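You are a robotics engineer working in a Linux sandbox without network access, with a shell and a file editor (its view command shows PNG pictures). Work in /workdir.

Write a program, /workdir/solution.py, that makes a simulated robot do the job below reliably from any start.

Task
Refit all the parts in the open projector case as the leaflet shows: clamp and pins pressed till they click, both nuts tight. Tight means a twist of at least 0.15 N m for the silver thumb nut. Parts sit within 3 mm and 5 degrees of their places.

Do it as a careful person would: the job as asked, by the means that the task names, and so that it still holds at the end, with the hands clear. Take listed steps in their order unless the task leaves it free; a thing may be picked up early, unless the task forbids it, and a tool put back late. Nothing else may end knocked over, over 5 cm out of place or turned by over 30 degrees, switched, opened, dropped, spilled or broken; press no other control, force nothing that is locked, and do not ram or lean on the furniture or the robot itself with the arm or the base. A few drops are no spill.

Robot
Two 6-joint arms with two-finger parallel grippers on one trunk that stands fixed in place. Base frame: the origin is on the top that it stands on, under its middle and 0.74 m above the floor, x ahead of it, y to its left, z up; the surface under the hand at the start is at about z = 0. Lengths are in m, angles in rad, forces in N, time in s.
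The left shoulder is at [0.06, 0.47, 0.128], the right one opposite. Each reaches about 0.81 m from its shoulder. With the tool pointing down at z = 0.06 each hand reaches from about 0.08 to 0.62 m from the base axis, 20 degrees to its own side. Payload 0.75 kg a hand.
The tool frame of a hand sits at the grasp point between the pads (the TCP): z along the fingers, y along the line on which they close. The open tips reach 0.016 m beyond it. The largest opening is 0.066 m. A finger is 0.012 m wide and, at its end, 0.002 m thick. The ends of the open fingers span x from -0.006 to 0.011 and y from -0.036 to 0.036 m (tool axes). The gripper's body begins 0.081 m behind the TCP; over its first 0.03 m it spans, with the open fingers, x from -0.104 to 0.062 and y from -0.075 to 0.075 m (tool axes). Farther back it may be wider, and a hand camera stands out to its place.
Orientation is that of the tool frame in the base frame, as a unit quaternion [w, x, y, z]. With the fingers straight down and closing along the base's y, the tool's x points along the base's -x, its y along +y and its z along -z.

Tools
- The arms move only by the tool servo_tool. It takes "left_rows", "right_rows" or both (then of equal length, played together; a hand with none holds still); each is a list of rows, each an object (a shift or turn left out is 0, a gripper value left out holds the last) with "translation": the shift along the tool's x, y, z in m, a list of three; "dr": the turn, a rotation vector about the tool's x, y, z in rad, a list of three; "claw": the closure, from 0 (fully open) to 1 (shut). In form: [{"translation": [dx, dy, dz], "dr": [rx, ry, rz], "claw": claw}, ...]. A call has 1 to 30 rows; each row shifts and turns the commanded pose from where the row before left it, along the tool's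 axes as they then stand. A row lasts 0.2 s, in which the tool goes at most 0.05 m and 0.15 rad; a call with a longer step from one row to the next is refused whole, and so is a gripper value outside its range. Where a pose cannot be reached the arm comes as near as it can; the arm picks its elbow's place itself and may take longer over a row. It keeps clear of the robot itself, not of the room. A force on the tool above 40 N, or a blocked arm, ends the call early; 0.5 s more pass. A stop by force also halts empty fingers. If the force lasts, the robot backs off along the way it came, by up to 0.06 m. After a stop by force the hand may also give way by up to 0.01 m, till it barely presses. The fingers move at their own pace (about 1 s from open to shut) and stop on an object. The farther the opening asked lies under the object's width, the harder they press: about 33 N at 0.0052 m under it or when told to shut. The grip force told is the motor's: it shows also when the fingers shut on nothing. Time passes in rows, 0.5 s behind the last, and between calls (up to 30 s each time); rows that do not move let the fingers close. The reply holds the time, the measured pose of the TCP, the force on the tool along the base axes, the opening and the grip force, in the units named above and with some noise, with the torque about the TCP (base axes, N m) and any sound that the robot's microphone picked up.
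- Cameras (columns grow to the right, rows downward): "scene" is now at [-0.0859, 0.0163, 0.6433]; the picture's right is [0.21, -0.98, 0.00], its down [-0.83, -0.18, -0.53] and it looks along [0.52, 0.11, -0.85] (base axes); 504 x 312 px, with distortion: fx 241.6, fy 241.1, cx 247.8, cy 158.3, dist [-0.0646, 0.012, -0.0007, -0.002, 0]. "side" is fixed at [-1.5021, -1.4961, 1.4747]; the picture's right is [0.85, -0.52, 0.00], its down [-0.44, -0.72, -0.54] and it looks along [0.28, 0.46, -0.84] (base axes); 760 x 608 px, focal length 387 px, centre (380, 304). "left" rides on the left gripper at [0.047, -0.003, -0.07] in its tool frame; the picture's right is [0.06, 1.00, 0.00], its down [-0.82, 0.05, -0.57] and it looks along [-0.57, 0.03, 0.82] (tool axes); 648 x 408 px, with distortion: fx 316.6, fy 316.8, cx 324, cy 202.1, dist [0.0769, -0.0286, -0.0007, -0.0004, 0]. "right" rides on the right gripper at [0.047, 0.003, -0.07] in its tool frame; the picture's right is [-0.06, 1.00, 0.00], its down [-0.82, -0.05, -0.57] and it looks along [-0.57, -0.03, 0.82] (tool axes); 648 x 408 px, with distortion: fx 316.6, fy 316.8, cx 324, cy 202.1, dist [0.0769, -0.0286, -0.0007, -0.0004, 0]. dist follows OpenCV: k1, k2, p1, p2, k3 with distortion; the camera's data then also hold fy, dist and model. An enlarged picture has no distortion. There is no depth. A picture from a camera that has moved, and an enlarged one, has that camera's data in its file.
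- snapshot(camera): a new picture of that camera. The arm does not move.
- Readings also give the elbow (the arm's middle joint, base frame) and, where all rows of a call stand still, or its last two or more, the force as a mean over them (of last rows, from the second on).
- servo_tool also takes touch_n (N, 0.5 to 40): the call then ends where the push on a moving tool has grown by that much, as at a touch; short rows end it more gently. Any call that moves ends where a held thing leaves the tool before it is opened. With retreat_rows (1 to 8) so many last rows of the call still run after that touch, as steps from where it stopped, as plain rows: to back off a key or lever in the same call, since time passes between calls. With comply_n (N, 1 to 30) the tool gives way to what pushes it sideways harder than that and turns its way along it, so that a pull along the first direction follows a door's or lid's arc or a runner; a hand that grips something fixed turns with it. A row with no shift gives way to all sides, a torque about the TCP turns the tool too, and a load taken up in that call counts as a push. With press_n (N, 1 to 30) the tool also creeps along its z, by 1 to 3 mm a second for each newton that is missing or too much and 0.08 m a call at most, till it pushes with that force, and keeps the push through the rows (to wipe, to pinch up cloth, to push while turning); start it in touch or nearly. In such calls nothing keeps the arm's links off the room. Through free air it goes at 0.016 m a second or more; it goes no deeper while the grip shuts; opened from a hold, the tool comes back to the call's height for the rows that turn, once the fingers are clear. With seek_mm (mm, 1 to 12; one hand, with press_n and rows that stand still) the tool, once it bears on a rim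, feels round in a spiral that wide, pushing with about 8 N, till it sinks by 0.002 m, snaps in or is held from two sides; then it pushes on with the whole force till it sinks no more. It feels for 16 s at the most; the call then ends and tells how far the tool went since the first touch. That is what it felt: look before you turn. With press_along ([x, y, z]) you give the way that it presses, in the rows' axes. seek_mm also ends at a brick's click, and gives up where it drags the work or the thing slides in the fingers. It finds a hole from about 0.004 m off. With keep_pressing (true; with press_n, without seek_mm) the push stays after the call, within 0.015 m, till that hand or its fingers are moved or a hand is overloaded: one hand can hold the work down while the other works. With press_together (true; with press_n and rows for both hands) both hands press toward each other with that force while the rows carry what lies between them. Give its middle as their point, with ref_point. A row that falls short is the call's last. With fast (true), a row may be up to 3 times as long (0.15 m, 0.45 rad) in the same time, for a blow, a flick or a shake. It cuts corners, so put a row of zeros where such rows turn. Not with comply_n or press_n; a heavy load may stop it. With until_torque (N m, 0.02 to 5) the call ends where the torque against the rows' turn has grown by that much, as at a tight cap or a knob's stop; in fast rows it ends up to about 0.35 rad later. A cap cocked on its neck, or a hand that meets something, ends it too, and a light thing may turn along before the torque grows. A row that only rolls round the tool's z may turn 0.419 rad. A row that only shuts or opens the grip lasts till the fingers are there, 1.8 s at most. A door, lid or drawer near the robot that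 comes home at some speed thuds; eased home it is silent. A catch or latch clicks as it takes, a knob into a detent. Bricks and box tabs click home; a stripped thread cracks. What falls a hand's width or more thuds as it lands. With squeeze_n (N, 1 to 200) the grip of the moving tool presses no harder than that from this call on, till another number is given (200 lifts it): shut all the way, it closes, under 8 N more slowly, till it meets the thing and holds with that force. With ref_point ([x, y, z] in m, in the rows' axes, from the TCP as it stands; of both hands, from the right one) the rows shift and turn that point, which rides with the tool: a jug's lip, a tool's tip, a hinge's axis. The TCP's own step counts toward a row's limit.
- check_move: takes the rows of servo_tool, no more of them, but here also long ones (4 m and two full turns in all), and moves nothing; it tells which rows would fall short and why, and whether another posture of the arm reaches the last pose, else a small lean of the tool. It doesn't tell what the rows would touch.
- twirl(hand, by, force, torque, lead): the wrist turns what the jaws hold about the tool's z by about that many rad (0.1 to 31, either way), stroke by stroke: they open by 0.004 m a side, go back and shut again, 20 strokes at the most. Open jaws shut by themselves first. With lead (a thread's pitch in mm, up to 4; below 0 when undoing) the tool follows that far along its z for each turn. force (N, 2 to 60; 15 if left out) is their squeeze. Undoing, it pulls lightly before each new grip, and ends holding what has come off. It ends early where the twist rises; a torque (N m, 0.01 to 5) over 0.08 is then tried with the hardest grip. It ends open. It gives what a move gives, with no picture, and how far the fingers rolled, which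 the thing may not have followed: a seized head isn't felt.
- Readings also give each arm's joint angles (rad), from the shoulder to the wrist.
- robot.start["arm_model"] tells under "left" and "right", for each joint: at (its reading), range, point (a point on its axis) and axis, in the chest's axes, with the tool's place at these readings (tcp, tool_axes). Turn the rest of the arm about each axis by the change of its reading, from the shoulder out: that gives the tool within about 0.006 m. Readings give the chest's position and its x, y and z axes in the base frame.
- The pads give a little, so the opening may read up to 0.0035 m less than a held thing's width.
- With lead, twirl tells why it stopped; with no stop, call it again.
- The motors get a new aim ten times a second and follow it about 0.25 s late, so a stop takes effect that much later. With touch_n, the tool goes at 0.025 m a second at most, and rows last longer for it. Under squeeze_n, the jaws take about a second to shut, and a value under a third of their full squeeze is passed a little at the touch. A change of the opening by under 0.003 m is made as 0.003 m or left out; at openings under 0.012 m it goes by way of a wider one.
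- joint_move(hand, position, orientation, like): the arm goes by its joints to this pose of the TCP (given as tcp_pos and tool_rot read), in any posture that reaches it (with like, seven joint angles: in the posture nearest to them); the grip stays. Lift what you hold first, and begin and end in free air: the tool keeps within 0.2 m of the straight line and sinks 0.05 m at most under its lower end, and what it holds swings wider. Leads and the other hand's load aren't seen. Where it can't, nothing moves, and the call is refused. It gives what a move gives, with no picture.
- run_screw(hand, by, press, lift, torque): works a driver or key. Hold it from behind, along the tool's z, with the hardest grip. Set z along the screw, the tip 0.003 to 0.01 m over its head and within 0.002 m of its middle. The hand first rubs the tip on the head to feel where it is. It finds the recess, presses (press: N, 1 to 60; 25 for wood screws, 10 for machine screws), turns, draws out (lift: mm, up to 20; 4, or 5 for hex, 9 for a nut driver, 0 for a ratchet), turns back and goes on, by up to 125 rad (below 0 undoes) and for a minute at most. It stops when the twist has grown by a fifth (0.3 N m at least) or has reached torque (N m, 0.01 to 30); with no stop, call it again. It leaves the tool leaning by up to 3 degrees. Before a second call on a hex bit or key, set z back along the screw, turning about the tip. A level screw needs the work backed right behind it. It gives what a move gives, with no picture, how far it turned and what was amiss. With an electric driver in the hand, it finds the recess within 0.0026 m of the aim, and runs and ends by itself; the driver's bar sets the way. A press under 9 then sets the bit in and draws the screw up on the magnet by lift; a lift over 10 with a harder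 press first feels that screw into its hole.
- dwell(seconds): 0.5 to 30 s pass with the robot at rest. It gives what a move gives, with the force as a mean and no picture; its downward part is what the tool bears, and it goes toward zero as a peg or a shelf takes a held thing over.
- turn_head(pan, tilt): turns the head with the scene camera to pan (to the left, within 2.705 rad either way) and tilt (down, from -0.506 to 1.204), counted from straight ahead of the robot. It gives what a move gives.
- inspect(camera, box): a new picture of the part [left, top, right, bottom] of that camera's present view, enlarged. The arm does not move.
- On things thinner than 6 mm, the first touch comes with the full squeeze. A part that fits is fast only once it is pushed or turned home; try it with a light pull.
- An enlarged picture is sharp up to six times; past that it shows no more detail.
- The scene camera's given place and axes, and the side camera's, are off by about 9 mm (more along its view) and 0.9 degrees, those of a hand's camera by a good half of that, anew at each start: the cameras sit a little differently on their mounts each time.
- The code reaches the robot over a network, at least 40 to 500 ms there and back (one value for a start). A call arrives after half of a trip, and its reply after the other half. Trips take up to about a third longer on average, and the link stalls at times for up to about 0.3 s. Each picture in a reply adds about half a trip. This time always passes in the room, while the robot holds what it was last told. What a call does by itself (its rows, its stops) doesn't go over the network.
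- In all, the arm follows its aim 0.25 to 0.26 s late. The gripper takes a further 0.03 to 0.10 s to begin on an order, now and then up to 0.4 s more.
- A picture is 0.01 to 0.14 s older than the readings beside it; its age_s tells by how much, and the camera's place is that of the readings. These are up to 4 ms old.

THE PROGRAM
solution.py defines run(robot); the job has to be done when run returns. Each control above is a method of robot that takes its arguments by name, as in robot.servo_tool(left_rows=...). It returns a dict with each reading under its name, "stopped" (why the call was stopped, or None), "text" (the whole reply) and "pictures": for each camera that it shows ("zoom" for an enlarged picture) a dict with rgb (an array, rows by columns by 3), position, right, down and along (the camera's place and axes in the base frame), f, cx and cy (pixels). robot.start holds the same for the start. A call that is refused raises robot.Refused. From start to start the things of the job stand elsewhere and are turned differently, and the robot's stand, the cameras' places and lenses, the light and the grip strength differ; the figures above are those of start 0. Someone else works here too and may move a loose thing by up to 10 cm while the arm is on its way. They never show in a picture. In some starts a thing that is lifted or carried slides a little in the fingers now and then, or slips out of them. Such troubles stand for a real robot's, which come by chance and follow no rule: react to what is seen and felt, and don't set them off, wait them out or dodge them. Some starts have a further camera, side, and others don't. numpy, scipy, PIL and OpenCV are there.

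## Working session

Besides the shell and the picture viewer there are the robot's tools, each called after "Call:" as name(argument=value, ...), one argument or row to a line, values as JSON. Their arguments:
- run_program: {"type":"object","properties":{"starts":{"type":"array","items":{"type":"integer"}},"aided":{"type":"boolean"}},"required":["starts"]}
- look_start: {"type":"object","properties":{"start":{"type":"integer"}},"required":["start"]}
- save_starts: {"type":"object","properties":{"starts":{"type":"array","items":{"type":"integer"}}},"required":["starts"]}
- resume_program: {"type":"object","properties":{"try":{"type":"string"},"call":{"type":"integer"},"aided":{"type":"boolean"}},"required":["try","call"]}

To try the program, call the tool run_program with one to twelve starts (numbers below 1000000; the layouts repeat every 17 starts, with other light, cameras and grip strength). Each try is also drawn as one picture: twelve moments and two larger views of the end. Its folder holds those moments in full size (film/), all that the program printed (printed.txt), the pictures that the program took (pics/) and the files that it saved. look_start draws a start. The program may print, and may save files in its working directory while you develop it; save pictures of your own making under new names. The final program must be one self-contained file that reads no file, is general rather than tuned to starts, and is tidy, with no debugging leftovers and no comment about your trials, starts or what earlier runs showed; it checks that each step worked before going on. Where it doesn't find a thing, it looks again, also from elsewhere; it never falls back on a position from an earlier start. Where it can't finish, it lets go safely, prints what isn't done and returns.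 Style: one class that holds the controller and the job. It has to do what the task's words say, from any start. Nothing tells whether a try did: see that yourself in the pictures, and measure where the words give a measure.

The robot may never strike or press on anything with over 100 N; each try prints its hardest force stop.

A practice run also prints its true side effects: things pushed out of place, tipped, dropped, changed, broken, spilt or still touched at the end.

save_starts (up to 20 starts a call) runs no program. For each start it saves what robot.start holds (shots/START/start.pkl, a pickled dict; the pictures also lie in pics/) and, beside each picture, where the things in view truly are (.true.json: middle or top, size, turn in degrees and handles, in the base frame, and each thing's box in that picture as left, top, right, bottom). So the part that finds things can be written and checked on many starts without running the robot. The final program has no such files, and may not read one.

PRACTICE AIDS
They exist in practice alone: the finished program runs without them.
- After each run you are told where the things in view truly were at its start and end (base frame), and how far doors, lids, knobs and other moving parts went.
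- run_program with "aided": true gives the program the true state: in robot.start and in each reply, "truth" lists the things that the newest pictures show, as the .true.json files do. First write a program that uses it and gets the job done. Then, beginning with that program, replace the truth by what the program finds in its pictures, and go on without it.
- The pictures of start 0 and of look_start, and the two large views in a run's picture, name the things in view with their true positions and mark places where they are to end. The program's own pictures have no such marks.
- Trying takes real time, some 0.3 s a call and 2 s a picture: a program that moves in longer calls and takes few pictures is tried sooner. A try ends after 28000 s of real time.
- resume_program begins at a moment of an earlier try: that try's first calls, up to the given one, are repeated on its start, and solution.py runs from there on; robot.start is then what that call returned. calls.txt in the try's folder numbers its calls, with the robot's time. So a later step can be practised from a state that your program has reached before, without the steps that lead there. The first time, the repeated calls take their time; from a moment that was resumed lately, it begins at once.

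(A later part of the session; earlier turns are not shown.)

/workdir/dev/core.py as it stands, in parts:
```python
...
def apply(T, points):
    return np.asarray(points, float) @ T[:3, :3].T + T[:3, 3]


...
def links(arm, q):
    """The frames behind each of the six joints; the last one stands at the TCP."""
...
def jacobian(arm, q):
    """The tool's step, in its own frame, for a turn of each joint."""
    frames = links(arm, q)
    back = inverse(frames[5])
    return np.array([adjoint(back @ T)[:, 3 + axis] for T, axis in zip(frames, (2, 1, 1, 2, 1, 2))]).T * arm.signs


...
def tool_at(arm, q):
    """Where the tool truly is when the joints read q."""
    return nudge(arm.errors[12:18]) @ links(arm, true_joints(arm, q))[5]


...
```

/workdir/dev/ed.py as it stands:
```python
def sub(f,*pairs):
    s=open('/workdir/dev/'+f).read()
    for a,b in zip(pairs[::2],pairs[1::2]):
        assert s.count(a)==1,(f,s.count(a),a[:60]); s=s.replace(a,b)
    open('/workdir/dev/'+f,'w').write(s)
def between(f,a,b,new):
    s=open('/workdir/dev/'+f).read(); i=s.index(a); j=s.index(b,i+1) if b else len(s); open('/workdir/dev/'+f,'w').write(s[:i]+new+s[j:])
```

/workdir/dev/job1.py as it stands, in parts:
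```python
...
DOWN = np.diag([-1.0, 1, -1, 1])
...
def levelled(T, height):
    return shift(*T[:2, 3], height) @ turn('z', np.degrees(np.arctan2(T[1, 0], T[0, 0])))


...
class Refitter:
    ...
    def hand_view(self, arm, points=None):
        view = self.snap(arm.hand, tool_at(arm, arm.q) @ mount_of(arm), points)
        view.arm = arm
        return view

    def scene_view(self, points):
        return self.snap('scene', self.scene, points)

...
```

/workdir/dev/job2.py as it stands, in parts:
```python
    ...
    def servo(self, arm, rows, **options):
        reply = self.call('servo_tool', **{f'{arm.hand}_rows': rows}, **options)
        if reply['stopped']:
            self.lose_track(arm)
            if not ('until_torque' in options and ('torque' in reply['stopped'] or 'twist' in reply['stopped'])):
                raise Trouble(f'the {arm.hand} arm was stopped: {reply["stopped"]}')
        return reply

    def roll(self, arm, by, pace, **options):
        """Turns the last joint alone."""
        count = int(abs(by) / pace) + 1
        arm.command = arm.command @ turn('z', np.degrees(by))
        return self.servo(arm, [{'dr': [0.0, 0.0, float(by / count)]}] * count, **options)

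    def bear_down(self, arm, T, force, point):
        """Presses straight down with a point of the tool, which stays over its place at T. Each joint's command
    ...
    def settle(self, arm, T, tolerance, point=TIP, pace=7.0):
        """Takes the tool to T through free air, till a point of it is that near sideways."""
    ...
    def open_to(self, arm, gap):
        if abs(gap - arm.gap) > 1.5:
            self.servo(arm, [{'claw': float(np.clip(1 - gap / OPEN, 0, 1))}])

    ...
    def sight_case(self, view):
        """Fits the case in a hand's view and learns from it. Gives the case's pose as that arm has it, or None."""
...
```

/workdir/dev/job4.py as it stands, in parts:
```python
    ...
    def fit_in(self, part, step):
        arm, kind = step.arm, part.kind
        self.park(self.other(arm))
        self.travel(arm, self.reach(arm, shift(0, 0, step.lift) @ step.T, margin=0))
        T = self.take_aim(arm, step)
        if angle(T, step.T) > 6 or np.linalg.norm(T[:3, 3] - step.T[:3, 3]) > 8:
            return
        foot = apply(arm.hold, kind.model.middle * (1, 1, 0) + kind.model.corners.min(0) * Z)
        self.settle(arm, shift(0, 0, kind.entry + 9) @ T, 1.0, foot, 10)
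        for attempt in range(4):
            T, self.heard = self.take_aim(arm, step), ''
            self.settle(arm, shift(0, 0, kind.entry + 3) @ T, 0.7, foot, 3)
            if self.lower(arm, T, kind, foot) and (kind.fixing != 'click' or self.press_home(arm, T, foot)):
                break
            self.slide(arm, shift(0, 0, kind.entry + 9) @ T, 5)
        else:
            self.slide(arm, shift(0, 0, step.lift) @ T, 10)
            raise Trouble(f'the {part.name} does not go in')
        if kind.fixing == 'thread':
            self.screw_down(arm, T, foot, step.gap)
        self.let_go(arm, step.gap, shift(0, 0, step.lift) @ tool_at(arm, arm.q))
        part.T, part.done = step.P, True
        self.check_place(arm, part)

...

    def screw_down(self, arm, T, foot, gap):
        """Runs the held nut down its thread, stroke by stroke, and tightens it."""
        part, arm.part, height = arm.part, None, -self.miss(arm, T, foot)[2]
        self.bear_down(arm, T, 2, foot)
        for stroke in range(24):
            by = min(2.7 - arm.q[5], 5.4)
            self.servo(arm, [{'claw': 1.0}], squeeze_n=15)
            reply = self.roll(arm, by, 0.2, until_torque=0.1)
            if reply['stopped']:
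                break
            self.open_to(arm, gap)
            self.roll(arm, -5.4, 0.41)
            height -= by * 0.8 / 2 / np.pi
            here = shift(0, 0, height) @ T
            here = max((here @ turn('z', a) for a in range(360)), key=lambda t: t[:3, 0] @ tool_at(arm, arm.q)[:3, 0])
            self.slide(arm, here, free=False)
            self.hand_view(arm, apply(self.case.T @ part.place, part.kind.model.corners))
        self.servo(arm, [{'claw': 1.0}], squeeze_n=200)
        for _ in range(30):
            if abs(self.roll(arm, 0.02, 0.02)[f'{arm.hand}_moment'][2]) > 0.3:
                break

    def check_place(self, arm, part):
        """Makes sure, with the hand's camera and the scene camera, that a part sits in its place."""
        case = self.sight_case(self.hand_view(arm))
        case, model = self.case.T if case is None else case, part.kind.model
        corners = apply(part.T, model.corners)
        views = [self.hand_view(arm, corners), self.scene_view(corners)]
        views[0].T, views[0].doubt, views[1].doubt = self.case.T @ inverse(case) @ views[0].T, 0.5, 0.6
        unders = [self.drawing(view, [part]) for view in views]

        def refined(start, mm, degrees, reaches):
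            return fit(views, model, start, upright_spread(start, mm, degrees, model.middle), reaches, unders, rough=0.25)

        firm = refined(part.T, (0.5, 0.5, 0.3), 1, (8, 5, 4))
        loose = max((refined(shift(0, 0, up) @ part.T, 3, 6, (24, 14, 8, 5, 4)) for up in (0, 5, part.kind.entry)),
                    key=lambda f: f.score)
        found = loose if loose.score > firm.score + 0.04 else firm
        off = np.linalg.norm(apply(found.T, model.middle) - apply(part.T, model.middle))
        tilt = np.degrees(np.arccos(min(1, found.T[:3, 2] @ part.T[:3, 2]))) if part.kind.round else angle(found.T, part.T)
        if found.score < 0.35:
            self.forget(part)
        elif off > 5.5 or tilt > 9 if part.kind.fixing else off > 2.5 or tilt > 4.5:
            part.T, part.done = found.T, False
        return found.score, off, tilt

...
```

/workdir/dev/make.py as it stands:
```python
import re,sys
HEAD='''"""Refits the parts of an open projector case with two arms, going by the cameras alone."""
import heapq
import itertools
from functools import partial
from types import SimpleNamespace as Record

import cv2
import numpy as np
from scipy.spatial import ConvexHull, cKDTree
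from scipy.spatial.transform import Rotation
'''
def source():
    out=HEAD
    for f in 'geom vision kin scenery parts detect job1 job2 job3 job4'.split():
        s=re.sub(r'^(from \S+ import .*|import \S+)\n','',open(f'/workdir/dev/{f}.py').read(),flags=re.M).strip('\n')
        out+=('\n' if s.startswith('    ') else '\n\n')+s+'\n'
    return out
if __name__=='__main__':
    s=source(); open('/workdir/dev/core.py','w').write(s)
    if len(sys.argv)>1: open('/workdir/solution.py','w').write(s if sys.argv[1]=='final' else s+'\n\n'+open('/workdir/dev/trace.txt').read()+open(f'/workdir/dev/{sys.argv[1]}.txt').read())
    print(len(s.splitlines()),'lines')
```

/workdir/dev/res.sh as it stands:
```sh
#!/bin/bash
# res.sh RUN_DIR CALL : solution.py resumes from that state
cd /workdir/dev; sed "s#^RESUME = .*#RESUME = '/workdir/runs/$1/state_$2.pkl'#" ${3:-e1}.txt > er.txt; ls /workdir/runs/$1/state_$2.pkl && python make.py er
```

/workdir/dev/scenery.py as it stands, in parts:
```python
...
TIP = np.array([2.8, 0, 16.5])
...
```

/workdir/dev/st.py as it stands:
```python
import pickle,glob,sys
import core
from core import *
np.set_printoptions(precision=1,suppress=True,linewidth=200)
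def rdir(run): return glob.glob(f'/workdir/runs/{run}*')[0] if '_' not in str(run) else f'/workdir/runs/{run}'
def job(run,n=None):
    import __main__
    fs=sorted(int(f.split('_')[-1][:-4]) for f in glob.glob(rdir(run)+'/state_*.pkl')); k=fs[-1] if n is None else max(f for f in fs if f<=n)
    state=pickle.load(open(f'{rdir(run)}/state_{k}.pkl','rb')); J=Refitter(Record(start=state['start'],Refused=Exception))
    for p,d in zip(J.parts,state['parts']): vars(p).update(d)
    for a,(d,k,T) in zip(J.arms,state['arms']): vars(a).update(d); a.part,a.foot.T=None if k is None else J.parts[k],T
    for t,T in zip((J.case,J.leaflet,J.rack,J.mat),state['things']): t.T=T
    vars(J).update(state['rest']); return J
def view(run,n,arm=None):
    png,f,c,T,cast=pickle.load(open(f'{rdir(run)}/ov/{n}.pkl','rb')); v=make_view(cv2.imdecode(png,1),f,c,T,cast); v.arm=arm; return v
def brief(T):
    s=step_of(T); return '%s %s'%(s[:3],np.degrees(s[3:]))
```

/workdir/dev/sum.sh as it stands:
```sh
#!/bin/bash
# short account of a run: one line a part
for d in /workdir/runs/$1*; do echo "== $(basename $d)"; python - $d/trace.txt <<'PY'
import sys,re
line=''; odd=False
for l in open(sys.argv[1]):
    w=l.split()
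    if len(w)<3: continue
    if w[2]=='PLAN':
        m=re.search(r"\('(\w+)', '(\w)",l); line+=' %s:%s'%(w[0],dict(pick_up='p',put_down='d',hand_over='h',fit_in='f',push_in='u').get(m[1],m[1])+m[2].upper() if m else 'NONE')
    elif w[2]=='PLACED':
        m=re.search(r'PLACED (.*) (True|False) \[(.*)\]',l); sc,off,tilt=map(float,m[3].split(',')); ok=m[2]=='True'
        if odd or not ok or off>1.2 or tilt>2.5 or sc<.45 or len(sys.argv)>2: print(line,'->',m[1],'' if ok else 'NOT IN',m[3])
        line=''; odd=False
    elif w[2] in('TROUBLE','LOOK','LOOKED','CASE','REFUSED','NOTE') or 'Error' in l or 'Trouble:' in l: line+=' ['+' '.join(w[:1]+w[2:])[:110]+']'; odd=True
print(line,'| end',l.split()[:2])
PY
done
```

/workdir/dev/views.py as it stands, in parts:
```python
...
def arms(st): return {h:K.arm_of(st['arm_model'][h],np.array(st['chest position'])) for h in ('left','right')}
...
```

Call:
resume_program(
  try="015_start0",
  call=720,
  aided=true,
)

```text
start 0: the program ran to its end; ended at 1393 s after 336 calls; force stops 0; side effects: none; picture: runs/016_start0/film.png
truly, at the start (base frame, m): open projector case middle [0.368, 0.125, 0.038], turned -91.0 degrees; blue fresnel lens middle [0.212, 0.395, 0.034], turned -89.0 degrees; red heat glass middle [0.21, 0.483, 0.034], turned -89.0 degrees; green picture panel middle [0.212, 0.351, 0.034], turned -89.0 degrees; yellow fresnel lens middle [0.211, 0.439, 0.034], turned -89.0 degrees; orange folding mirror middle [0.298, 0.397, 0.034], turned -89.0 degrees; white air filter middle [0.296, 0.485, 0.033], turned -89.0 degrees; cooling fan middle [0.166, 0.225, 0.025], turned 71.0 degrees; brown power board middle [0.43, 0.423, 0.01], turned 64.0 degrees; finned lamp block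 middle [0.427, 0.512, 0.025], turned 147.0 degrees; light funnel middle [0.386, 0.367, 0.024], turned 173.0 degrees; lens barrel middle [0.341, -0.268, 0.027], turned -19.0 degrees; optics cover middle [0.431, -0.122, 0.01], turned -98.0 degrees; green main board middle [0.148, -0.073, 0.009], turned 121.0 degrees; round speaker middle [0.528, 0.094, 0.012], turned -126.0 degrees; round speaker middle [0.545, -0.273, 0.012], turned 105.0 degrees
truly, at the end (base frame, m): open projector case middle [0.368, 0.125, 0.038], turned -91.0 degrees; blue fresnel lens middle [0.424, 0.169, 0.034], turned -90.0 degrees; red heat glass middle [0.423, 0.145, 0.034], turned -91.0 degrees; green picture panel middle [0.423, 0.121, 0.034], turned 90.0 degrees; yellow fresnel lens middle [0.422, 0.097, 0.034], turned -91.0 degrees; orange folding mirror middle [0.422, 0.024, 0.034], turned -46.0 degrees; white air filter middle [0.351, 0.27, 0.034], turned -91.0 degrees; cooling fan middle [0.351, 0.237, 0.033], turned 89.0 degrees; brown power board middle [0.274, 0.131, 0.034], turned 180.0 degrees; finned lamp block middle [0.424, 0.257, 0.033], turned -90.0 degrees; light funnel middle [0.423, 0.211, 0.032], turned -91.0 degrees; lens barrel middle [0.295, 0.026, 0.035], turned -91.0 degrees; optics cover middle [0.423, 0.134, 0.071], turned -90.0 degrees; green main board middle [0.322, 0.13, 0.037], turned 89.0 degrees; round speaker middle [0.284, 0.203, 0.02], turned -38.0 degrees; round speaker middle [0.284, 0.257, 0.02], turned 149.0 degrees
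e {part.name} is not where it was')
<run_path>.Trouble: the first nut is not where it was
```

```bash
cd /workdir; dev/sum.sh 016 | cut -c1-400; grep -A1 "bear\|snap" runs/016_start0/trace.txt | grep -v "^--" | cut -c1-130 | head -40
```

```text
== 016_start0
 721:pR 736:hL 757:fL -> first pin  0.53, 3.5, 4.67
 896:pR 909:dR 919:pL 938:fL [974 TROUBLE the left arm cannot go on in a line] 976:pL [991 TROUBLE the left arm was stopped: stopped in row 4 (left hand): the held thing left the tool; the commande] [991 LOOK ROUND, missing ['first nut']] [1010 LOOKED ROUND, missing []] 1011:pR [1014 TROUBLE the first nut is not where it was] [1014 LOOK ROUND, missing ['first nut']] [1032 LOOKED ROUND, missing []]
770 1022   bear 6 [-0.6 -0.1 -4.8]
771 1023   . servo l 1 [324.3 163.7  55.7] F [ 3.9 -3.1 10.3] gap 11.8 g 32.8
771 1023   bear 10 [-0.5 -0.1 -4.1]
772 1023   . servo l 1 [324.3 164.1  54.5] F [ 3.2 -2.7 15. ] gap 11.8 g 33.1
772 1023   bear 14 [-0.5 -0.5 -2.9]
773 1024   . servo l 1 [324.4 164.1  54. ] F [ 3.1 -3.5 19.5] gap 11.8 g 32.8
773 1024   bear 18 [-0.5 -0.4 -2.4]
774 1025   . servo l 1 [323.9 163.8  50.2] F [ 5.9 -6.6 17. ] gap 11.8 g 33.6 {'heard': 'snap'}
774 1025   bear 22 [ 0.1 -0.3  1.4]
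775 1026   . servo l 1 [324.  163.7  49.7] F [ 1.  -0.1  4.8] gap 11.8 g 33.4
775 1026   bear 0 [-0.2 -0.3  1.9]
776 1027   . servo l 1 [323.4 163.2  49.2] F [ 1.  -2.6  1.6] gap 20.6 g 0.0
850 1158   bear 6 [ 1.9  0.2 -6.3]
851 1159   . servo l 1 [321.6  91.5  51.9] F [-0.6  0.1 12.2] gap 11.8 g 32.9
851 1159   bear 10 [ 1.9 -0.  -5. ]
852 1160   . servo l 1 [321.6  91.2  48.1] F [ 2.7 -5.5 14. ] gap 11.8 g 32.9 {'heard': 'snap'}
852 1160   bear 14 [ 2.   0.3 -1.2]
853 1161   . servo l 1 [321.5  90.9  48.2] F [ 0.6 -1.2  7.2] gap 11.8 g 33.5
853 1161   bear 0 [ 1.7  0.2 -1.2]
854 1162   . servo l 1 [321.8  90.   47.4] F [ 2.1 -1.8  1.9] gap 20.6 g 0.0
952 1282   bear 2 [ 0.4 -1.  -6.6]
953 1283   . servo l 1 {'squeeze_n': 15} [376.4 131.6  88.6] F [-2.4  3.   4.3] gap 24.0 g 17.6
```

```bash
cd /workdir; awk '$1>=938 && $1<=992' runs/016_start0/trace.txt | grep -v "case l\|STATE" | cut -c1-190 | head -56; cd dev; cat > t38.py <<'E'
from st import *
J=job('016',721); D=[l.split() for l in open(rdir('016')+'/joints.txt')]
for k in (0,1):
    X_,Y_=[],[]
    for l in D:
        if (l[0]=='True')!=k: continue
        v=np.array(l[1:],float); aim,q,F,M=v[:6],v[6:12],v[12:15],v[15:]
        a=J.arms[k]; R=links(a,q)[5][:3,:3]; Y_.append(jacobian(a,q).T@np.r_[R.T@-F,R.T@-M*1000]/1000); X_.append(aim-q)
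    X_,Y_=np.array(X_),np.array(Y_)
    print([ (round(np.polyfit(X_[:,j],Y_[:,j],1)[0],1),round(np.corrcoef(X_[:,j],Y_[:,j])[0,1],2)) for j in range(6)],len(X_))
E
python t38.py | sed 's/np.float64//g'
```

```text
938 1266 PLAN first nut ('fit_in', 'left', 'cost 2.0', 'tilt 1', 'gap', 31.4) 0s
939 1271   . servo l 16 [377.3 133.4 125. ] F [ 0.5 -0.8  2. ] gap 23.8 g 33.0
942 1271 load 0.65 [ 0.1 -0.  -0.4] [-0.  -0.3  0. ]
943 1274   . servo l 5 [375.1 129.7 105.7] F [ 0.9 -0.7  2.1] gap 23.8 g 32.8
943 1274   miss [ 1.6  1.2 -1.8] deg 0.1
944 1275   . servo l 1 [376.2 130.6 104.4] F [-0.1 -0.4  1.7] gap 23.8 g 33.0
944 1275   miss [0.5 0.3 1.3] deg 0.2
947 1275 load 0.68 [ 0.  -0.  -0.1] [ 0.1 -0.1  0. ]
948 1277   . servo l 3 [378.2 130.6  98.9] F [ 1.  -0.5  2.9] gap 23.8 g 33.6
948 1277   miss [-1.4  0.2 -0.9] deg 0.1
949 1278   . servo l 2 [376.9 130.5  99.4] F [ 6.5 -7.4 -0.3] gap 23.8 g 33.5
949 1278   miss [-0.1  0.3 -0.5] deg 0.2
950 1280   . servo l 4 [376.  131.1  92.7] F [ 1.3 -0.3  2. ] gap 23.8 g 33.2
950 1280   miss [ 0.8 -0.3 -1.2] deg 0.3
951 1281   . servo l 3 [376.4 131.6  88.6] F [-0.3  0.6  9.1] gap 23.8 g 33.0
951 1281   miss [ 0.5 -0.9 -2.2] deg 0.3
952 1282   . servo l 1 [376.4 131.6  88.6] F [-2.4  3.2  4.8] gap 23.8 g 33.2
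952 1282   bear 2 [ 0.4 -1.  -6.6]
953 1283   . servo l 1 {'squeeze_n': 15} [376.4 131.6  88.6] F [-2.4  3.   4.3] gap 24.0 g 17.6
954 1287   . servo l 14 {'until_torque': 0.1} [376.7 131.4  88.1] F [-0.5 -0.4  6. ] Mz 0.02 gap 24.0 g 17.2
955 1288   . servo l 1 [376.7 131.7  85. ] F [ 0.1 -0.1  1.4] gap 31.0 g 0.0
956 1292   . servo l 14 [375.8 132.   83.6] F [ 1.5 -2.   1.5] gap 31.0 g 0.1
957 1293   . servo l 2 [376.7 131.1  88.6] F [ 1.  -1.7 -3.6] gap 31.0 g 0.1
957 1293   miss [ 0.1 -0.4 -0.3] deg 0.1
959 1294   . servo l 1 {'squeeze_n': 15} [376.5 130.9  90. ] F [ 1.9 -2.  -1. ] gap 24.2 g 12.5
960 1295   . servo l 1 {'until_torque': 0.1} [376.4 130.8  90. ] F [ 2.8 -2.2  0.1] Mz 0.07 gap 24.2 g 11.9
961 1296   . servo l 1 [376.7 130.9  90.3] F [ 1.8 -0.4 -2.7] gap 31.2 g 0.0
962 1297   . servo l 14 [376.9 129.8  90.8] F [ 3.1 -3.4 -1.9] Mz -0.12 gap 31.2 g 0.1
963 1298   . servo l 11 [377.3 130.3  90.9] F [ 2.  -1.4 -0.9] Mz -0.09 gap 31.2 g 0.1
963 1298   miss [-0.6  0.5 -2.6] deg 0.6
965 1300   . servo l 1 {'squeeze_n': 15} [377.3 130.2  91.3] F [ 1.8 -2.8 -0.3] Mz -0.11 gap 24.2 g 13.1
966 1301   . servo l 2 {'until_torque': 0.1} [377.3 130.3  91.3] F [ 0.9 -2.2 -1.7] Mz -0.13 gap 24.2 g 12.9
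967 1302   . servo l 1 [378.8 131.4  91.5] F [ 2.2 -3.  -1.7] Mz -0.10 gap 31.2 g 0.0
968 1303   . servo l 14 [378.9 131.4  91.7] F [ 2.  -3.1 -2.3] gap 31.2 g 0.1
969 1304   . servo l 5 [379.7 132.7  92. ] F [ 2.3 -0.2 -2. ] gap 31.2 g 0.1
969 1304   miss [-2.9 -1.5 -3.8] deg 1.2
971 1305   . servo l 1 {'squeeze_n': 15} [377.6 130.6  92.2] F [ 0.1 -1.4  0.6] Mz -0.12 gap 24.2 g 12.3
972 1306   . servo l 2 {'until_torque': 0.1} [377.6 130.6  92.2] F [ 0.8 -2.9  0.4] Mz -0.08 gap 24.2 g 12.7
973 1308   . servo l 1 [380.  132.6  92.8] F [ 0.8 -2.  -2. ] Mz -0.11 gap 31.4 g 0.1
974 1308   . servo l 14 [380.1 132.5  93. ] F [ 2.2 -1.8 -1.2] gap 31.4 g 0.8
974 1308 TROUBLE the left arm cannot go on in a line
975 1309   . servo l 11 [380.2 132.5  93.2] F [ 1.7 -3.2 -2. ] Mz -0.09 gap 31.4 g 0.5
975 1309   miss [ 0.2  1.5 44.8] deg 0.2
976 1309 PLAN first nut ('pick_up', 'left', 'cost 1.0', 'tilt 0', 'gap', 39.4) 0s
977 1311   . servo l 1 [383.4 135.1  93.1] F [ 3.  -2.7 -0.5] Mz -0.11 gap 39.4 g 0.0
978 1318   . servo l 30 [372.9 140.3 161.5] F [ 0.6 -0.9  2.1] gap 39.4 g 0.0
979 1319   . servo l 2 [373.2 140.3 156. ] F [ 1.1 -1.5  2.9] gap 39.4 g 0.1
980 1319 look first nut True 0.69 [-0.2  0.3  1. ] [ 0.6  0.4 -0.9]
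981 1321   . servo l 6 [380.  126.6  94.5] F [ 0.2 -1.7  2. ] gap 39.4 g 0.1
981 1321   miss [-3.   4.9 20.6] deg 2.5
982 1323   . servo l 5 [375.5 134.5 107.2] F [ 2.1 -1.1 -3.8] gap 39.4 g 0.1
982 1323   miss [ 1.1 -2.6  8.1] deg 0.7
983 1324   . servo l 3 [375.  133.7 115.1] F [ 0.9 -0.4 -3.8] gap 39.4 g 0.2
983 1324   miss [ 1.4 -1.8  0.3] deg 0.2
984 1325   . servo l 1 [376.7 131.9 118. ] F [-2.7  3.7 -2.1] gap 39.4 g 0.0
984 1325   miss [-0.3  0.1 -2.9] deg 0.4
[((18.4), (0.34)), ((59.3), (0.57)), ((15.1), (0.29)), ((2.1), (0.09)), ((2.7), (0.16)), ((0.3), (0.07))] 69
[((-1.0), (-0.01)), ((32.9), (0.48)), ((41.5), (0.31)), ((7.7), (0.31)), ((11.8), (0.09)), ((-1.0), (-0.25))] 61
```

```bash
cd /workdir/dev; export OMP_NUM_THREADS=1 OPENBLAS_NUM_THREADS=1; sed -i 's/^    for l in D:/    for l in D[:-22]:/' t38.py; python t38.py | sed 's/np.float64//g'; python - <<'E'
from st import *
J=job('016',721); a=J.arms[0]; print(a.signs,a.limits.round(2).tolist())
E
```

```text
[((14.9), (0.22)), ((157.5), (0.8)), ((192.8), (0.88)), ((8.5), (0.29)), ((73.6), (0.55)), ((1.7), (0.21))] 52
[((-2.8), (-0.02)), ((32.2), (0.46)), ((41.3), (0.31)), ((8.6), (0.35)), ((9.6), (0.07)), ((-1.1), (-0.26))] 56
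[-1.  1.  1. -1.  1. -1.] [[-3.05, 3.05], [-1.82, 1.22], [0.03, 3.11], [-3.05, 3.05], [-1.83, 2.2], [-3.05, 3.05]]
```

```bash
cd /workdir/dev; export OMP_NUM_THREADS=1 OPENBLAS_NUM_THREADS=1; python - <<'E'
from ed import *
between('job4.py',"    def screw_down","    def check_place",'''    def screw_down(self, arm, step, T, foot):
        """Runs the held nut down its thread, stroke by stroke, and tightens it."""
        part, arm.part, height = arm.part, None, TIP[2] + 10
        self.servo(arm, [{}], squeeze_n=15)
        self.bear_down(arm, T, 3, foot)
        for stroke in range(24):
            if self.roll(arm, arm.q[5] + 2.7, 0.2, until_torque=0.1)['stopped']:
                break
            self.open_to(arm, step.gap)
            self.roll(arm, arm.q[5] - 2.7, 0.41)
            case = self.sight_case(self.hand_view(arm))
            place = (self.case.T if case is None else case) @ part.place
            self.settle(arm, levelled(tool_at(arm, arm.q) @ DOWN, 0) @ DOWN + np.outer(np.r_[place[:3, 3] + height * Z - tool_at(arm, arm.q)[:3, 3] * (1, 1, 0), 0], (0, 0, 0, 1)), 0.7, TIP * Z)
            self.hand_view(arm, apply(place, part.kind.model.corners))
            self.scene_view(apply(place, part.kind.model.corners))
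            self.servo(arm, [{'claw': 1.0}])
        self.servo(arm, [{'claw': 1.0}], squeeze_n=200)
        for _ in range(30):
            if abs(self.roll(arm, 0.02, 0.02)[f'{arm.hand}_moment'][2]) > 0.3:
                break

''')
sub('job4.py',"self.screw_down(arm, T, foot, step.gap)","self.screw_down(arm, step, T, foot)")
E
./res.sh 016_start0 938
```

```text
/workdir/runs/016_start0/state_938.pkl
2188 lines
```

Call:
resume_program(
  try="016_start0",
  call=938,
  aided=true,
)

```text
start 0: the program ran to its end; ended at 1769 s after 359 calls; force stops 0; side effects: none; picture: runs/017_start0/film.png
truly, at the start (base frame, m): open projector case middle [0.368, 0.125, 0.038], turned -91.0 degrees; blue fresnel lens middle [0.212, 0.395, 0.034], turned -89.0 degrees; red heat glass middle [0.21, 0.483, 0.034], turned -89.0 degrees; green picture panel middle [0.212, 0.351, 0.034], turned -89.0 degrees; yellow fresnel lens middle [0.211, 0.439, 0.034], turned -89.0 degrees; orange folding mirror middle [0.298, 0.397, 0.034], turned -89.0 degrees; white air filter middle [0.296, 0.485, 0.033], turned -89.0 degrees; cooling fan middle [0.166, 0.225, 0.025], turned 71.0 degrees; brown power board middle [0.43, 0.423, 0.01], turned 64.0 degrees; finned lamp block middle [0.427, 0.512, 0.025], turned 147.0 degrees; light funnel middle [0.386, 0.367, 0.024], turned 173.0 degrees; lens barrel middle [0.341, -0.268, 0.027], turned -19.0 degrees; optics cover middle [0.431, -0.122, 0.01], turned -98.0 degrees; green main board middle [0.148, -0.073, 0.009], turned 121.0 degrees; round speaker middle [0.528, 0.094, 0.012], turned -126.0 degrees; round speaker middle [0.545, -0.273, 0.012], turned 105.0 degrees
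truly, at the end (base frame, m): open projector case middle [0.364, 0.129, 0.038], turned -90.0 degrees; blue fresnel lens middle [0.419, 0.174, 0.034], turned -89.0 degrees; red heat glass middle [0.419, 0.15, 0.034], turned -90.0 degrees; green picture panel middle [0.42, 0.126, 0.034], turned 90.0 degrees; yellow fresnel lens middle [0.419, 0.102, 0.034], turned -90.0 degrees; orange folding mirror middle [0.42, 0.029, 0.034], turned -45.0 degrees; white air filter middle [0.345, 0.274, 0.034], turned -90.0 degrees; cooling fan middle [0.345, 0.241, 0.033], turned 90.0 degrees; brown power board middle [0.27, 0.133, 0.034], turned -179.0 degrees; finned lamp block middle [0.419, 0.262, 0.033], turned -89.0 degrees; light funnel middle [0.418, 0.216, 0.032], turned -90.0 degrees; lens barrel middle [0.293, 0.029, 0.035], turned -90.0 degrees; optics cover middle [0.419, 0.139, 0.07], turned -90.0 degrees; green main board middle [0.318, 0.133, 0.037], turned 90.0 degrees; round speaker middle [0.279, 0.206, 0.02], turned -37.0 degrees; round speaker middle [0.279, 0.259, 0.02], turned 150.0 degrees
```

```bash
cd /workdir; dev/sum.sh 017 | cut -c1-600; grep "until_torque\|heard\|Mz" runs/017_start0/trace.txt | sed "s/{'until_torque': 0.1}/UT/; s/\. servo //" | cut -c1-260 | head -70
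```

```text
== 017_start0
 939:fL [984 TROUBLE the first nut does not go in] 985:hR 1006:hL 1023:fL -> first nut  0.7, 2.36, 0.49
 [1137 CASE MOVED [-2.7 -2.8 0. ] [0. 0. 0.5]] 1137:pR 1155:dR 1165:pL 1183:fL -> second nut  0.65, 0.71, 0.69
 | end ['1297', '1769']
990 1335   r 20 [212.  -53.  159.9] F [ 0.5 -0.7  2.6] Mz 0.18 gap 34.3 g 0.0
992 1338   r 6 [207.4 -23.4 152.1] F [-2.1 -3.9  1.8] Mz 0.14 gap 34.3 g 0.1
995 1340   r 4 [210.5  -8.2 146.5] F [-0.6 -4.7  1. ] Mz 0.11 gap 34.3 g 0.1
996 1341   r 1 [207.5  -7.8 145.8] F [ 3.4  4.8 -3.6] Mz 0.17 gap 34.3 g 0.0
999 1345   r 1 [209.9   1.9 141.9] F [-1.2 -5.6 -0.4] Mz 0.14 gap 23.8 g 33.0
1000 1346   r 2 [209.9   2.  141.8] F [-0.4 -4.9  0.5] Mz 0.15 gap 23.8 g 32.7
1001 1347   l 1 [203.4  17.9 142.2] F [-1.6  1.7  1.8] Mz 0.13 gap 35.3 g 0.1
1002 1349   l 8 [203.2  70.8 160. ] F [ 3.6 -3.8 -1.9] Mz -0.14 gap 35.3 g 0.0
1010 1368   l 25 [202.1  73.  136.7] F [ 0.8 -0.5  2.1] Mz -0.12 gap 35.3 g 0.1
1012 1370   l 5 [203.1  42.5 141.8] F [-1.6  3.9  1.8] Mz -0.10 gap 35.3 g 0.1
1014 1372   l 4 [203.7  28.1 140.4] F [-2.1  4.1  1.1] Mz -0.12 gap 35.3 g 0.0
1016 1374   l 1 [203.1  18.9 140.7] F [-0.4  4.2  0.6] Mz -0.10 gap 23.3 g 33.3
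1017 1375   l 2 [203.2  18.9 140.6] F [-2.   3.8  0.2] Mz -0.15 gap 23.3 g 32.6
1018 1376   r 1 [208.6  -2.4 139.7] F [-1.1  0.4  2.7] Mz -0.09 gap 35.8 g 0.1
1037 1403   l 14 UT [375.8 131.5  91. ] F [-2.3  1.4  8.1] Mz 0.04 gap 23.5 g 17.3
1047 1421   l 27 UT [375.3 131.9  86.4] F [ 1.9 -2.6 -0.9] Mz 0.03 gap 23.5 g 15.3
1059 1438   l 27 UT [376.7 132.1  89.7] F [ 5.6 -7.4  0.3] Mz 0.05 gap 23.5 g 15.3
1070 1455   l 27 UT [376.7 132.   89.2] F [ 3.2 -4.5 -2.2] Mz 0.03 gap 23.5 g 14.5
1080 1474   l 27 UT [371.5 135.   88.4] F [-0.9  2.4 -1.5] Mz 0.06 gap 23.5 g 15.1
1092 1492   l 27 UT [373.  134.5  87. ] F [-5.5  5.9 -1.5] Mz 0.02 gap 23.8 g 15.0
1104 1509   l 27 UT [375.4 133.9  89.7] F [ 7.6 -8.2 -0.2] Mz 0.05 gap 23.5 g 14.9
1116 1525   l 28 UT [374.  134.1  90. ] F [-0.1  0.2  0.2] Mz -0.12 gap 23.5 g 15.8 stopped in row 21 (left hand): the torque grew by the amount asked; the commanded pose is now the measured one
1117 1527   l 1 {'squeeze_n': 200} [374.  134.1  90. ] F [-0.6  1.2 -1.6] Mz -0.13 gap 23.3 g 31.7
1119 1529   l 2 [374.  134.1  90. ] F [-2.2  2.1 -3.2] Mz 0.13 gap 23.3 g 32.1
1120 1530   l 2 [374.  134.2  90. ] F [-1.7  1.7 -0.3] Mz 0.19 gap 23.3 g 32.2
1121 1531   l 2 [374.  134.2  90. ] F [-2.6  1.7 -2.3] Mz 0.15 gap 23.3 g 31.7
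1122 1532   l 2 [374.  134.2  90. ] F [-2.2  0.9  2. ] Mz 0.19 gap 23.3 g 31.9
1123 1533   l 2 [374.  134.2  90. ] F [-2.8  0.8 -1.5] Mz 0.15 gap 23.3 g 31.8
1124 1534   l 2 [374.  134.2  90. ] F [-2.3  1.3 -0.8] Mz 0.21 gap 23.3 g 32.1
1125 1535   l 2 [374.  134.2  90. ] F [-1.8  0.9 -0.8] Mz 0.21 gap 23.3 g 31.7
1126 1536   l 2 [374.  134.2  90. ] F [-2.2  2.7  0.1] Mz 0.21 gap 23.3 g 32.3
1127 1537   l 2 [374.  134.3  90. ] F [-1.3  0.4  0.6] Mz 0.21 gap 23.3 g 32.0
1128 1538   l 2 [374.  134.3  90. ] F [ 2.5 -4.   5.5] Mz 0.28 gap 23.3 g 31.6
1129 1539   l 2 [374.  134.3  90. ] F [-0.5  0.6 -0.8] Mz 0.26 gap 23.3 g 32.1
1130 1540   l 2 [374.1 134.3  90. ] F [-1.6  1.7 -1.8] Mz 0.24 gap 23.3 g 32.2
1131 1541   l 2 [374.1 134.4  90. ] F [-1.2  1.2  0.2] Mz 0.31 gap 23.3 g 32.3
1205 1634   l 11 UT [468.8 134.4  90.2] F [ 0.6 -1.5  4.9] Mz 0.02 gap 23.5 g 17.3
1217 1652   l 27 UT [467.1 134.5  89.2] F [ 0.6  1.  -2.3] Mz 0.07 gap 23.8 g 16.0
1229 1671   l 27 UT [466.4 134.9  84.7] F [-5.7  4.5  1.9] Mz 0.05 gap 23.8 g 12.7
1241 1688   l 27 UT [467.8 134.8  89.9] F [ 3.5 -2.2 -1.1] Mz 0.02 gap 23.5 g 14.8
1250 1703   l 27 UT [467.7 134.8  87.2] F [-3.5  2.9  0.2] Mz 0.04 gap 24.0 g 12.5
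1261 1720   l 27 UT [467.5 134.8  87.5] F [-7.8  6.6 -1.1] Mz 0.05 gap 24.2 g 12.3
1272 1736   l 27 UT [466.4 136.4  89.3] F [ 1.8 -1.6 -1.8] Mz 0.01 gap 23.5 g 15.6
1284 1753   l 27 UT [466.5 136.9  91.4] F [ 4.5 -2.6  3.6] Mz -0.11 gap 23.5 g 16.3 stopped in row 21 (left hand): the torque grew by the amount asked; the commanded pose is now the measured one
1285 1754   l 1 {'squeeze_n': 200} [466.5 136.8  91.4] F [ 2.6 -2.6  1. ] Mz -0.11 gap 23.0 g 31.8
1287 1756   l 2 [466.5 136.9  91.4] F [ 0.4 -1.2  0.7] Mz 0.20 gap 23.0 g 32.2
1288 1757   l 2 [466.5 136.9  91.4] F [ 4.3 -3.1  2.6] Mz 0.20 gap 23.0 g 32.0
1289 1758   l 2 [466.5 136.9  91.4] F [ 1.2 -1.8  1.5] Mz 0.21 gap 23.0 g 32.1
1290 1759   l 2 [466.5 136.9  91.4] F [ 1.7 -2.   1.4] Mz 0.33 gap 23.0 g 31.9
```

```bash
cd /workdir; awk '$1>=939 && $1<=986' runs/017_start0/trace.txt | grep -v "STATE" | sed 's/\. servo //; s/cam moved.*rest//' | cut -c1-110 | awk '{if($3=="miss"){printf " | %s %s %s %s %s", $4,$5,$6,$7,$8} else printf "\n%s", $0}' | cut -c1-130; echo; awk '$1>=1036 && $1<=1082' runs/017_start0/trace.txt | grep -v "STATE" | sed 's/\. servo //; s/cam moved.*rest//' | cut -c1-110 | awk '{if($3=="miss"){printf " | %s %s %s %s %s", $4,$5,$6,$7,$8} else printf "\n%s", $0}' | cut -c1-130
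```

```text
939 0 PLAN first nut ('fit_in', 'left', 'cost 2.0', 'tilt 1', 'gap', 31.4) 0s
940 1272   l 16 [377.5 132.7 126.3] F [ 1.1 -0.4  3.1] gap 23.8 g 32.5
941 1272 case l  [0.2 0.1 0.1] [ 0.  -0.  -0.1]
943 1272 load 0.66 [ 0.1 -0.  -0.3] [ 0.1 -0.2  0. ]
944 1274   l 5 [375.3 131.1 104.9] F [ 0.6 -0.7  2.2] gap 23.8 g 33.2 | [ 1.6 -0.2 -0.6] deg
945 1276   l 1 [376.  130.2 102.6] F [-2.3  1.9  0.5] gap 23.8 g 32.8 | [0.9 0.8 2.3] deg 0.1
946 1276   l 1 [377.3 132.4 103.4] F [ 4.5 -5.  -1.5] gap 23.8 g 33.4 | [-0.4 -1.4 -0.8] deg 0.4
947 1277   l 1 [376.3 130.3 105.7] F [ 4.  -4.5 -0.7] gap 23.8 g 32.3 | [ 0.4 0.7 -2.3] deg
948 1277 case l  [ 0.   0.2 -0.1] [ 0.1  0.  -0. ]
950 1277 load 0.69 [ 0.   0.  -0.1] [ 0.  -0.2  0. ]
951 1280   l 4 [377.2 130.6  98. ] F [ 0.9 -1.   2.5] gap 23.8 g 33.4 | [-0.3 0.4 0. ] deg
952 1281   l 4 [378.8 129.8  95. ] F [ 1.8 -1.6 11.3] gap 23.8 g 32.7 | [-1.9 1.4 -3.4] deg 0.5
953 1282   l 4 [379.6 128.9  93.9] F [-1.5  0.1 10.5] gap 23.3 g 33.3 | [-2.8 2.4 -7.3] deg 1.1
954 1284   l 3 [377.6 131.2 103.4] F [ 0.3 -0.2 -2.8] gap 23.3 g 33.5 | [-0.6 -0.1 0.6] deg 0.3
955 1284 case l  [ 0.1  0.2 -0.1] [ 0.  -0.  -0.1]
957 1284 load 0.69 [ 1.8 -0.  -2. ] [ 0.6 14.8 -0. ]
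958 1290   l 18 [374.5 132.4  94.9] F [-1.2  1.8  0.9] gap 23.3 g 33.2 | [ 0.5 -0.9 2.5] deg
959 1291   l 2 [374.9 129.6  99.1] F [ 4.  -5.8 -0.9] gap 23.3 g 32.8 | [-0.2 2.3 -4.3] deg 0.9
960 1292   l 2 [374.  132.4  98.8] F [-3.4  4.4 -1.2] gap 23.3 g 33.3 | [ 0.8 -0.7 0.4] deg
961 1293   l 2 [374.7 131.4  98. ] F [-4.1  5.5 -0.4] gap 23.3 g 33.2 | [0.1 0.3 0.8] deg 0.2
962 1294   l 4 [374.9 130.9  94.8] F [-1.7  2.3  7.5] gap 23.5 g 33.3 | [-0. 0.8 -4. ] deg
963 1296   l 5 [376.4 129.4  92.2] F [-1.1  0.6 10.9] gap 23.5 g 32.9 | [-1.8 2.4 -6.3] deg 0.7
964 1297   l 4 [377.5 130.8 104.3] F [ 1.4 -2.  -3.4] gap 23.3 g 33.7 | [-2.6 1. -1. ] deg
965 1297 case l  [ 0.  -0.  -0.1] [-0.  -0.  -0.1]
967 1297 load 0.70 [ 2.1  0.  -2.3] [-0.8 18.6  0.2]
968 1304   l 23 [371.8 133.3  96.6] F [-0.5  0.   2.2] gap 23.3 g 33.0 | [-0.1 -1.2 -0.6] deg 0.6
969 1305   l 2 [371.7 132.8  95.5] F [ 1.3 -0.5  1.8] gap 23.3 g 33.1 | [-0.2 -0.7 1. ] deg
970 1306   l 1 [371.3 133.4  94.8] F [-4.3  3.7  0.1] gap 23.3 g 32.5 | [ 0.3 -1.3 0.7] deg
971 1307   l 1 [371.5 132.5  94.1] F [-3.4  4.1  0.6] gap 23.3 g 32.9 | [ 0.2 -0.4 0.7] deg
972 1308   l 3 [372.7 131.6  93.4] F [0.1 0.7 6.5] gap 23.3 g 32.9 | [-1.4 0.6 -4. ] deg
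973 1310   l 5 [373.9 130.6  92.9] F [-2.9  2.9 10.6] gap 23.3 g 33.2 | [-2.7 1.8 -8.5] deg 1.5
974 1311   l 3 [371.4 132.1 105.4] F [-0.1 -1.5 -4.7] gap 23.3 g 32.9 | [ 0.2 0.4 -3.5] deg
975 1311 case l  [-0.   0.   0.2] [ 0.  -0.1 -0.1]
977 1311 load 0.70 [ 0.3  0.  -0. ] [-0.   2.2 -0. ]
978 1314   l 4 [370.1 130.8  95.7] F [-1.3  0.2  2.3] gap 23.3 g 32.7 | [1. 1.4 0.6] deg 0.2
979 1315   l 2 [371.9 133.   94.6] F [-0.1 -0.6  1.7] gap 23.3 g 32.9 | [-0.8 -0.7 1.1] deg 0.1
980 1315   l 1 [370.7 132.7  93.9] F [0.4 1.8 0.2] gap 23.3 g 33.4 | [ 0.5 -0.4 0.7] deg
981 1317   l 3 [371.7 131.3  93.1] F [0.2 0.1 6.1] gap 23.3 g 32.9 | [-0.9 1. -3.4] deg 0.8
982 1318   l 4 [372.9 130.   92.5] F [-2.6  1.6 11.4] gap 23.3 g 33.0 | [-2.4 2.3 -7.8] deg 1.5
983 1319   l 3 [371.4 132.9 103.7] F [-0.1 -0.3 -5. ] gap 23.3 g 33.2 | [-0.4 -0.5 -1.5] deg 0.6
984 1321   l 4 [372.5 132.8 122.6] F [ 0.4  0.5 -4.1] gap 23.3 g 33.0 | [-1.2 -0.2 -0.4] deg 0.3
984 1321 TROUBLE the first nut does not go in
985 1321 PLAN first nut ('hand_over', 'right', 'cost 5.7', 'tilt 72', 'gap', 35.4) 1s
986 1329   l 28 [205.3  16.9 144.7] F [ 0.5 -1.8  2.5] gap 23.3 g 33.6


1036 1400   l 1 [377.3 130.8  91.4] F [ 1.3 -0.7  9.4] gap 23.5 g 17.2
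1036 1400   bear 3 [-0.2 -0.5 -5.7]
1037 1403   l 14 {'until_torque': 0.1} [375.8 131.5  91. ] F [-2.3  1.4  8.1] Mz 0.04 gap 23.5 g 17.3
1038 1404   l 1 [376.2 131.4  89.1] F [ 0.6 -1.2  2.9] gap 31.7 g 0.1
1039 1408   l 14 [375.4 132.5  85.9] F [-1.3  0.3  1.2] gap 31.7 g 0.1
1040 1408 case l  [-0.3  0.4  0.1] [0. 0. 0.]
1041 1409   l 2 [377.8 131.1  88.3] F [-4.7  4.5 -0.2] gap 31.7 g 0.1 | [-1. 0.6 0.2] deg 0.3
1042 1410   l 1 [376.7 132.6  87.9] F [-0.7 -0.1  1.7] gap 31.7 g 0.0 | [ 0.4 -0.9 0.4] deg
1043 1411   l 1 [377.  132.1  86.2] F [ 5.3 -4.5 -0.1] gap 31.7 g 0.1 | [-0.1 -0.4 1.8] deg 0.2
1046 1413   l 1 [376.5 131.8  86.5] F [ 5.1 -6.   0.2] gap 24.0 g 12.0
1047 1421   l 27 {'until_torque': 0.1} [375.3 131.9  86.4] F [ 1.9 -2.6 -0.9] Mz 0.03 gap 23.5 g 15.3
1048 1422   l 1 [375.3 131.9  86.6] F [ 3.2 -2.2 -1.2] gap 31.7 g 0.0
1049 1426   l 14 [376.  131.6  87.1] F [ 2.5 -4.1 -1.7] gap 31.7 g 0.1
1050 1426 case l  [-0.3 -0.  -0. ] [-0.   0.  -0.1]
1051 1427   l 1 [377.4 130.6  89.5] F [-3.8  4.1 -1.7] gap 31.7 g 0.0 | [-0.9 1.3 -1.1] deg 0.5
1052 1428   l 1 [378.1 131.   90.3] F [-0.8  0.9 -1.5] gap 31.7 g 0.1 | [-1.5 1. -0.9] deg 0.6
1053 1428   l 1 [375.5 131.   90.7] F [-3.1  3.8 -1.6] gap 31.7 g 0.1 | [ 1.1 0.6 -0.3] deg
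1054 1429   l 1 [375.7 131.9  90.4] F [ 5.5 -5.1 -0.4] gap 31.7 g 0.1 | [ 0.9 -0.2 0.3] deg
1055 1430   l 1 [375.7 132.4  90.2] F [ 6.2 -5.5 -0.4] gap 31.7 g 0.0 | [ 1. -0.6 0.2] deg
1058 1432   l 1 [376.  132.1  89.7] F [ 5.7 -6.6 -0.1] gap 24.2 g 13.0
1059 1438   l 27 {'until_torque': 0.1} [376.7 132.1  89.7] F [ 5.6 -7.4  0.3] Mz 0.05 gap 23.5 g 15.3
1060 1439   l 1 [376.6 132.3  89.8] F [ 5.4 -6.1 -0.4] gap 31.4 g 0.0
1061 1443   l 14 [375.7 133.5  90. ] F [ 2.7 -2.8 -0.8] gap 31.4 g 0.1
1062 1443 case l  [-0.6 -0.4 -0.1] [-0.1  0.  -0.1]
1063 1444   l 1 [377.3 133.4  88.7] F [ 1.7 -1.2  2.4] gap 31.4 g 0.0 | [-1.3 -1.2 -0.3] deg 0.4
1064 1445   l 1 [376.4 131.2  88.8] F [-4.   5.5 -1.5] gap 31.4 g 0.1 | [-0.2 1. -0.2] deg 0.1
1065 1446   l 1 [375.  132.4  88.5] F [ 3.9 -4.3 -2.7] gap 31.4 g 0.0 | [ 1.3 -0.4 0.3] deg
1066 1446   l 1 [376.3 131.9  89.3] F [ 5.8 -7.1 -0.3] gap 31.4 g 0.1 | [-0.2 0.3 -0.8] deg 0.3
1069 1448   l 1 [376.  132.   89.4] F [ 2.8 -5.1 -0.7] gap 24.2 g 11.8
1070 1455   l 27 {'until_torque': 0.1} [376.7 132.   89.2] F [ 3.2 -4.5 -2.2] Mz 0.03 gap 23.5 g 14.5
1071 1456   l 1 [376.6 132.1  89.3] F [ 4.4 -5.4 -1.8] gap 31.7 g 0.0
1072 1460   l 14 [376.8 133.9  89.9] F [ 2.8 -2.9 -2.5] gap 31.7 g 0.0
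1073 1460 case l  [-0.7 -0.5  0. ] [-0.1  0.1 -0. ]
1074 1461   l 1 [376.9 132.2  88.2] F [-5.5  5.8 -1.8] gap 31.7 g 0.1 | [-0.8 0.1 0.2] deg 0.5
1075 1462   l 1 [377.  131.6  88.2] F [-4.   4.6 -1.5] gap 31.7 g 0.2 | [-0.8 0.6 -0. ] deg
1076 1463   l 1 [375.9 132.4  88.1] F [ 6.2 -7.  -0.3] gap 31.7 g 0.0 | [ 0.3 -0.3 0.1] deg
1079 1464   l 1 [375.7 133.   88.2] F [ 4.8 -5.   0.4] gap 24.2 g 12.2
1080 1474   l 27 {'until_torque': 0.1} [371.5 135.   88.4] F [-0.9  2.4 -1.5] Mz 0.06 gap 23.5 g 15.1
1081 1475   l 1 [372.1 134.3  89.2] F [-0.2  0.6 -1.3] gap 31.7 g 0.1
1082 1479   l 14 [372.8 133.2  89.8] F [ 0.4  0.6 -1.4] gap 31.7 g 0.1
```

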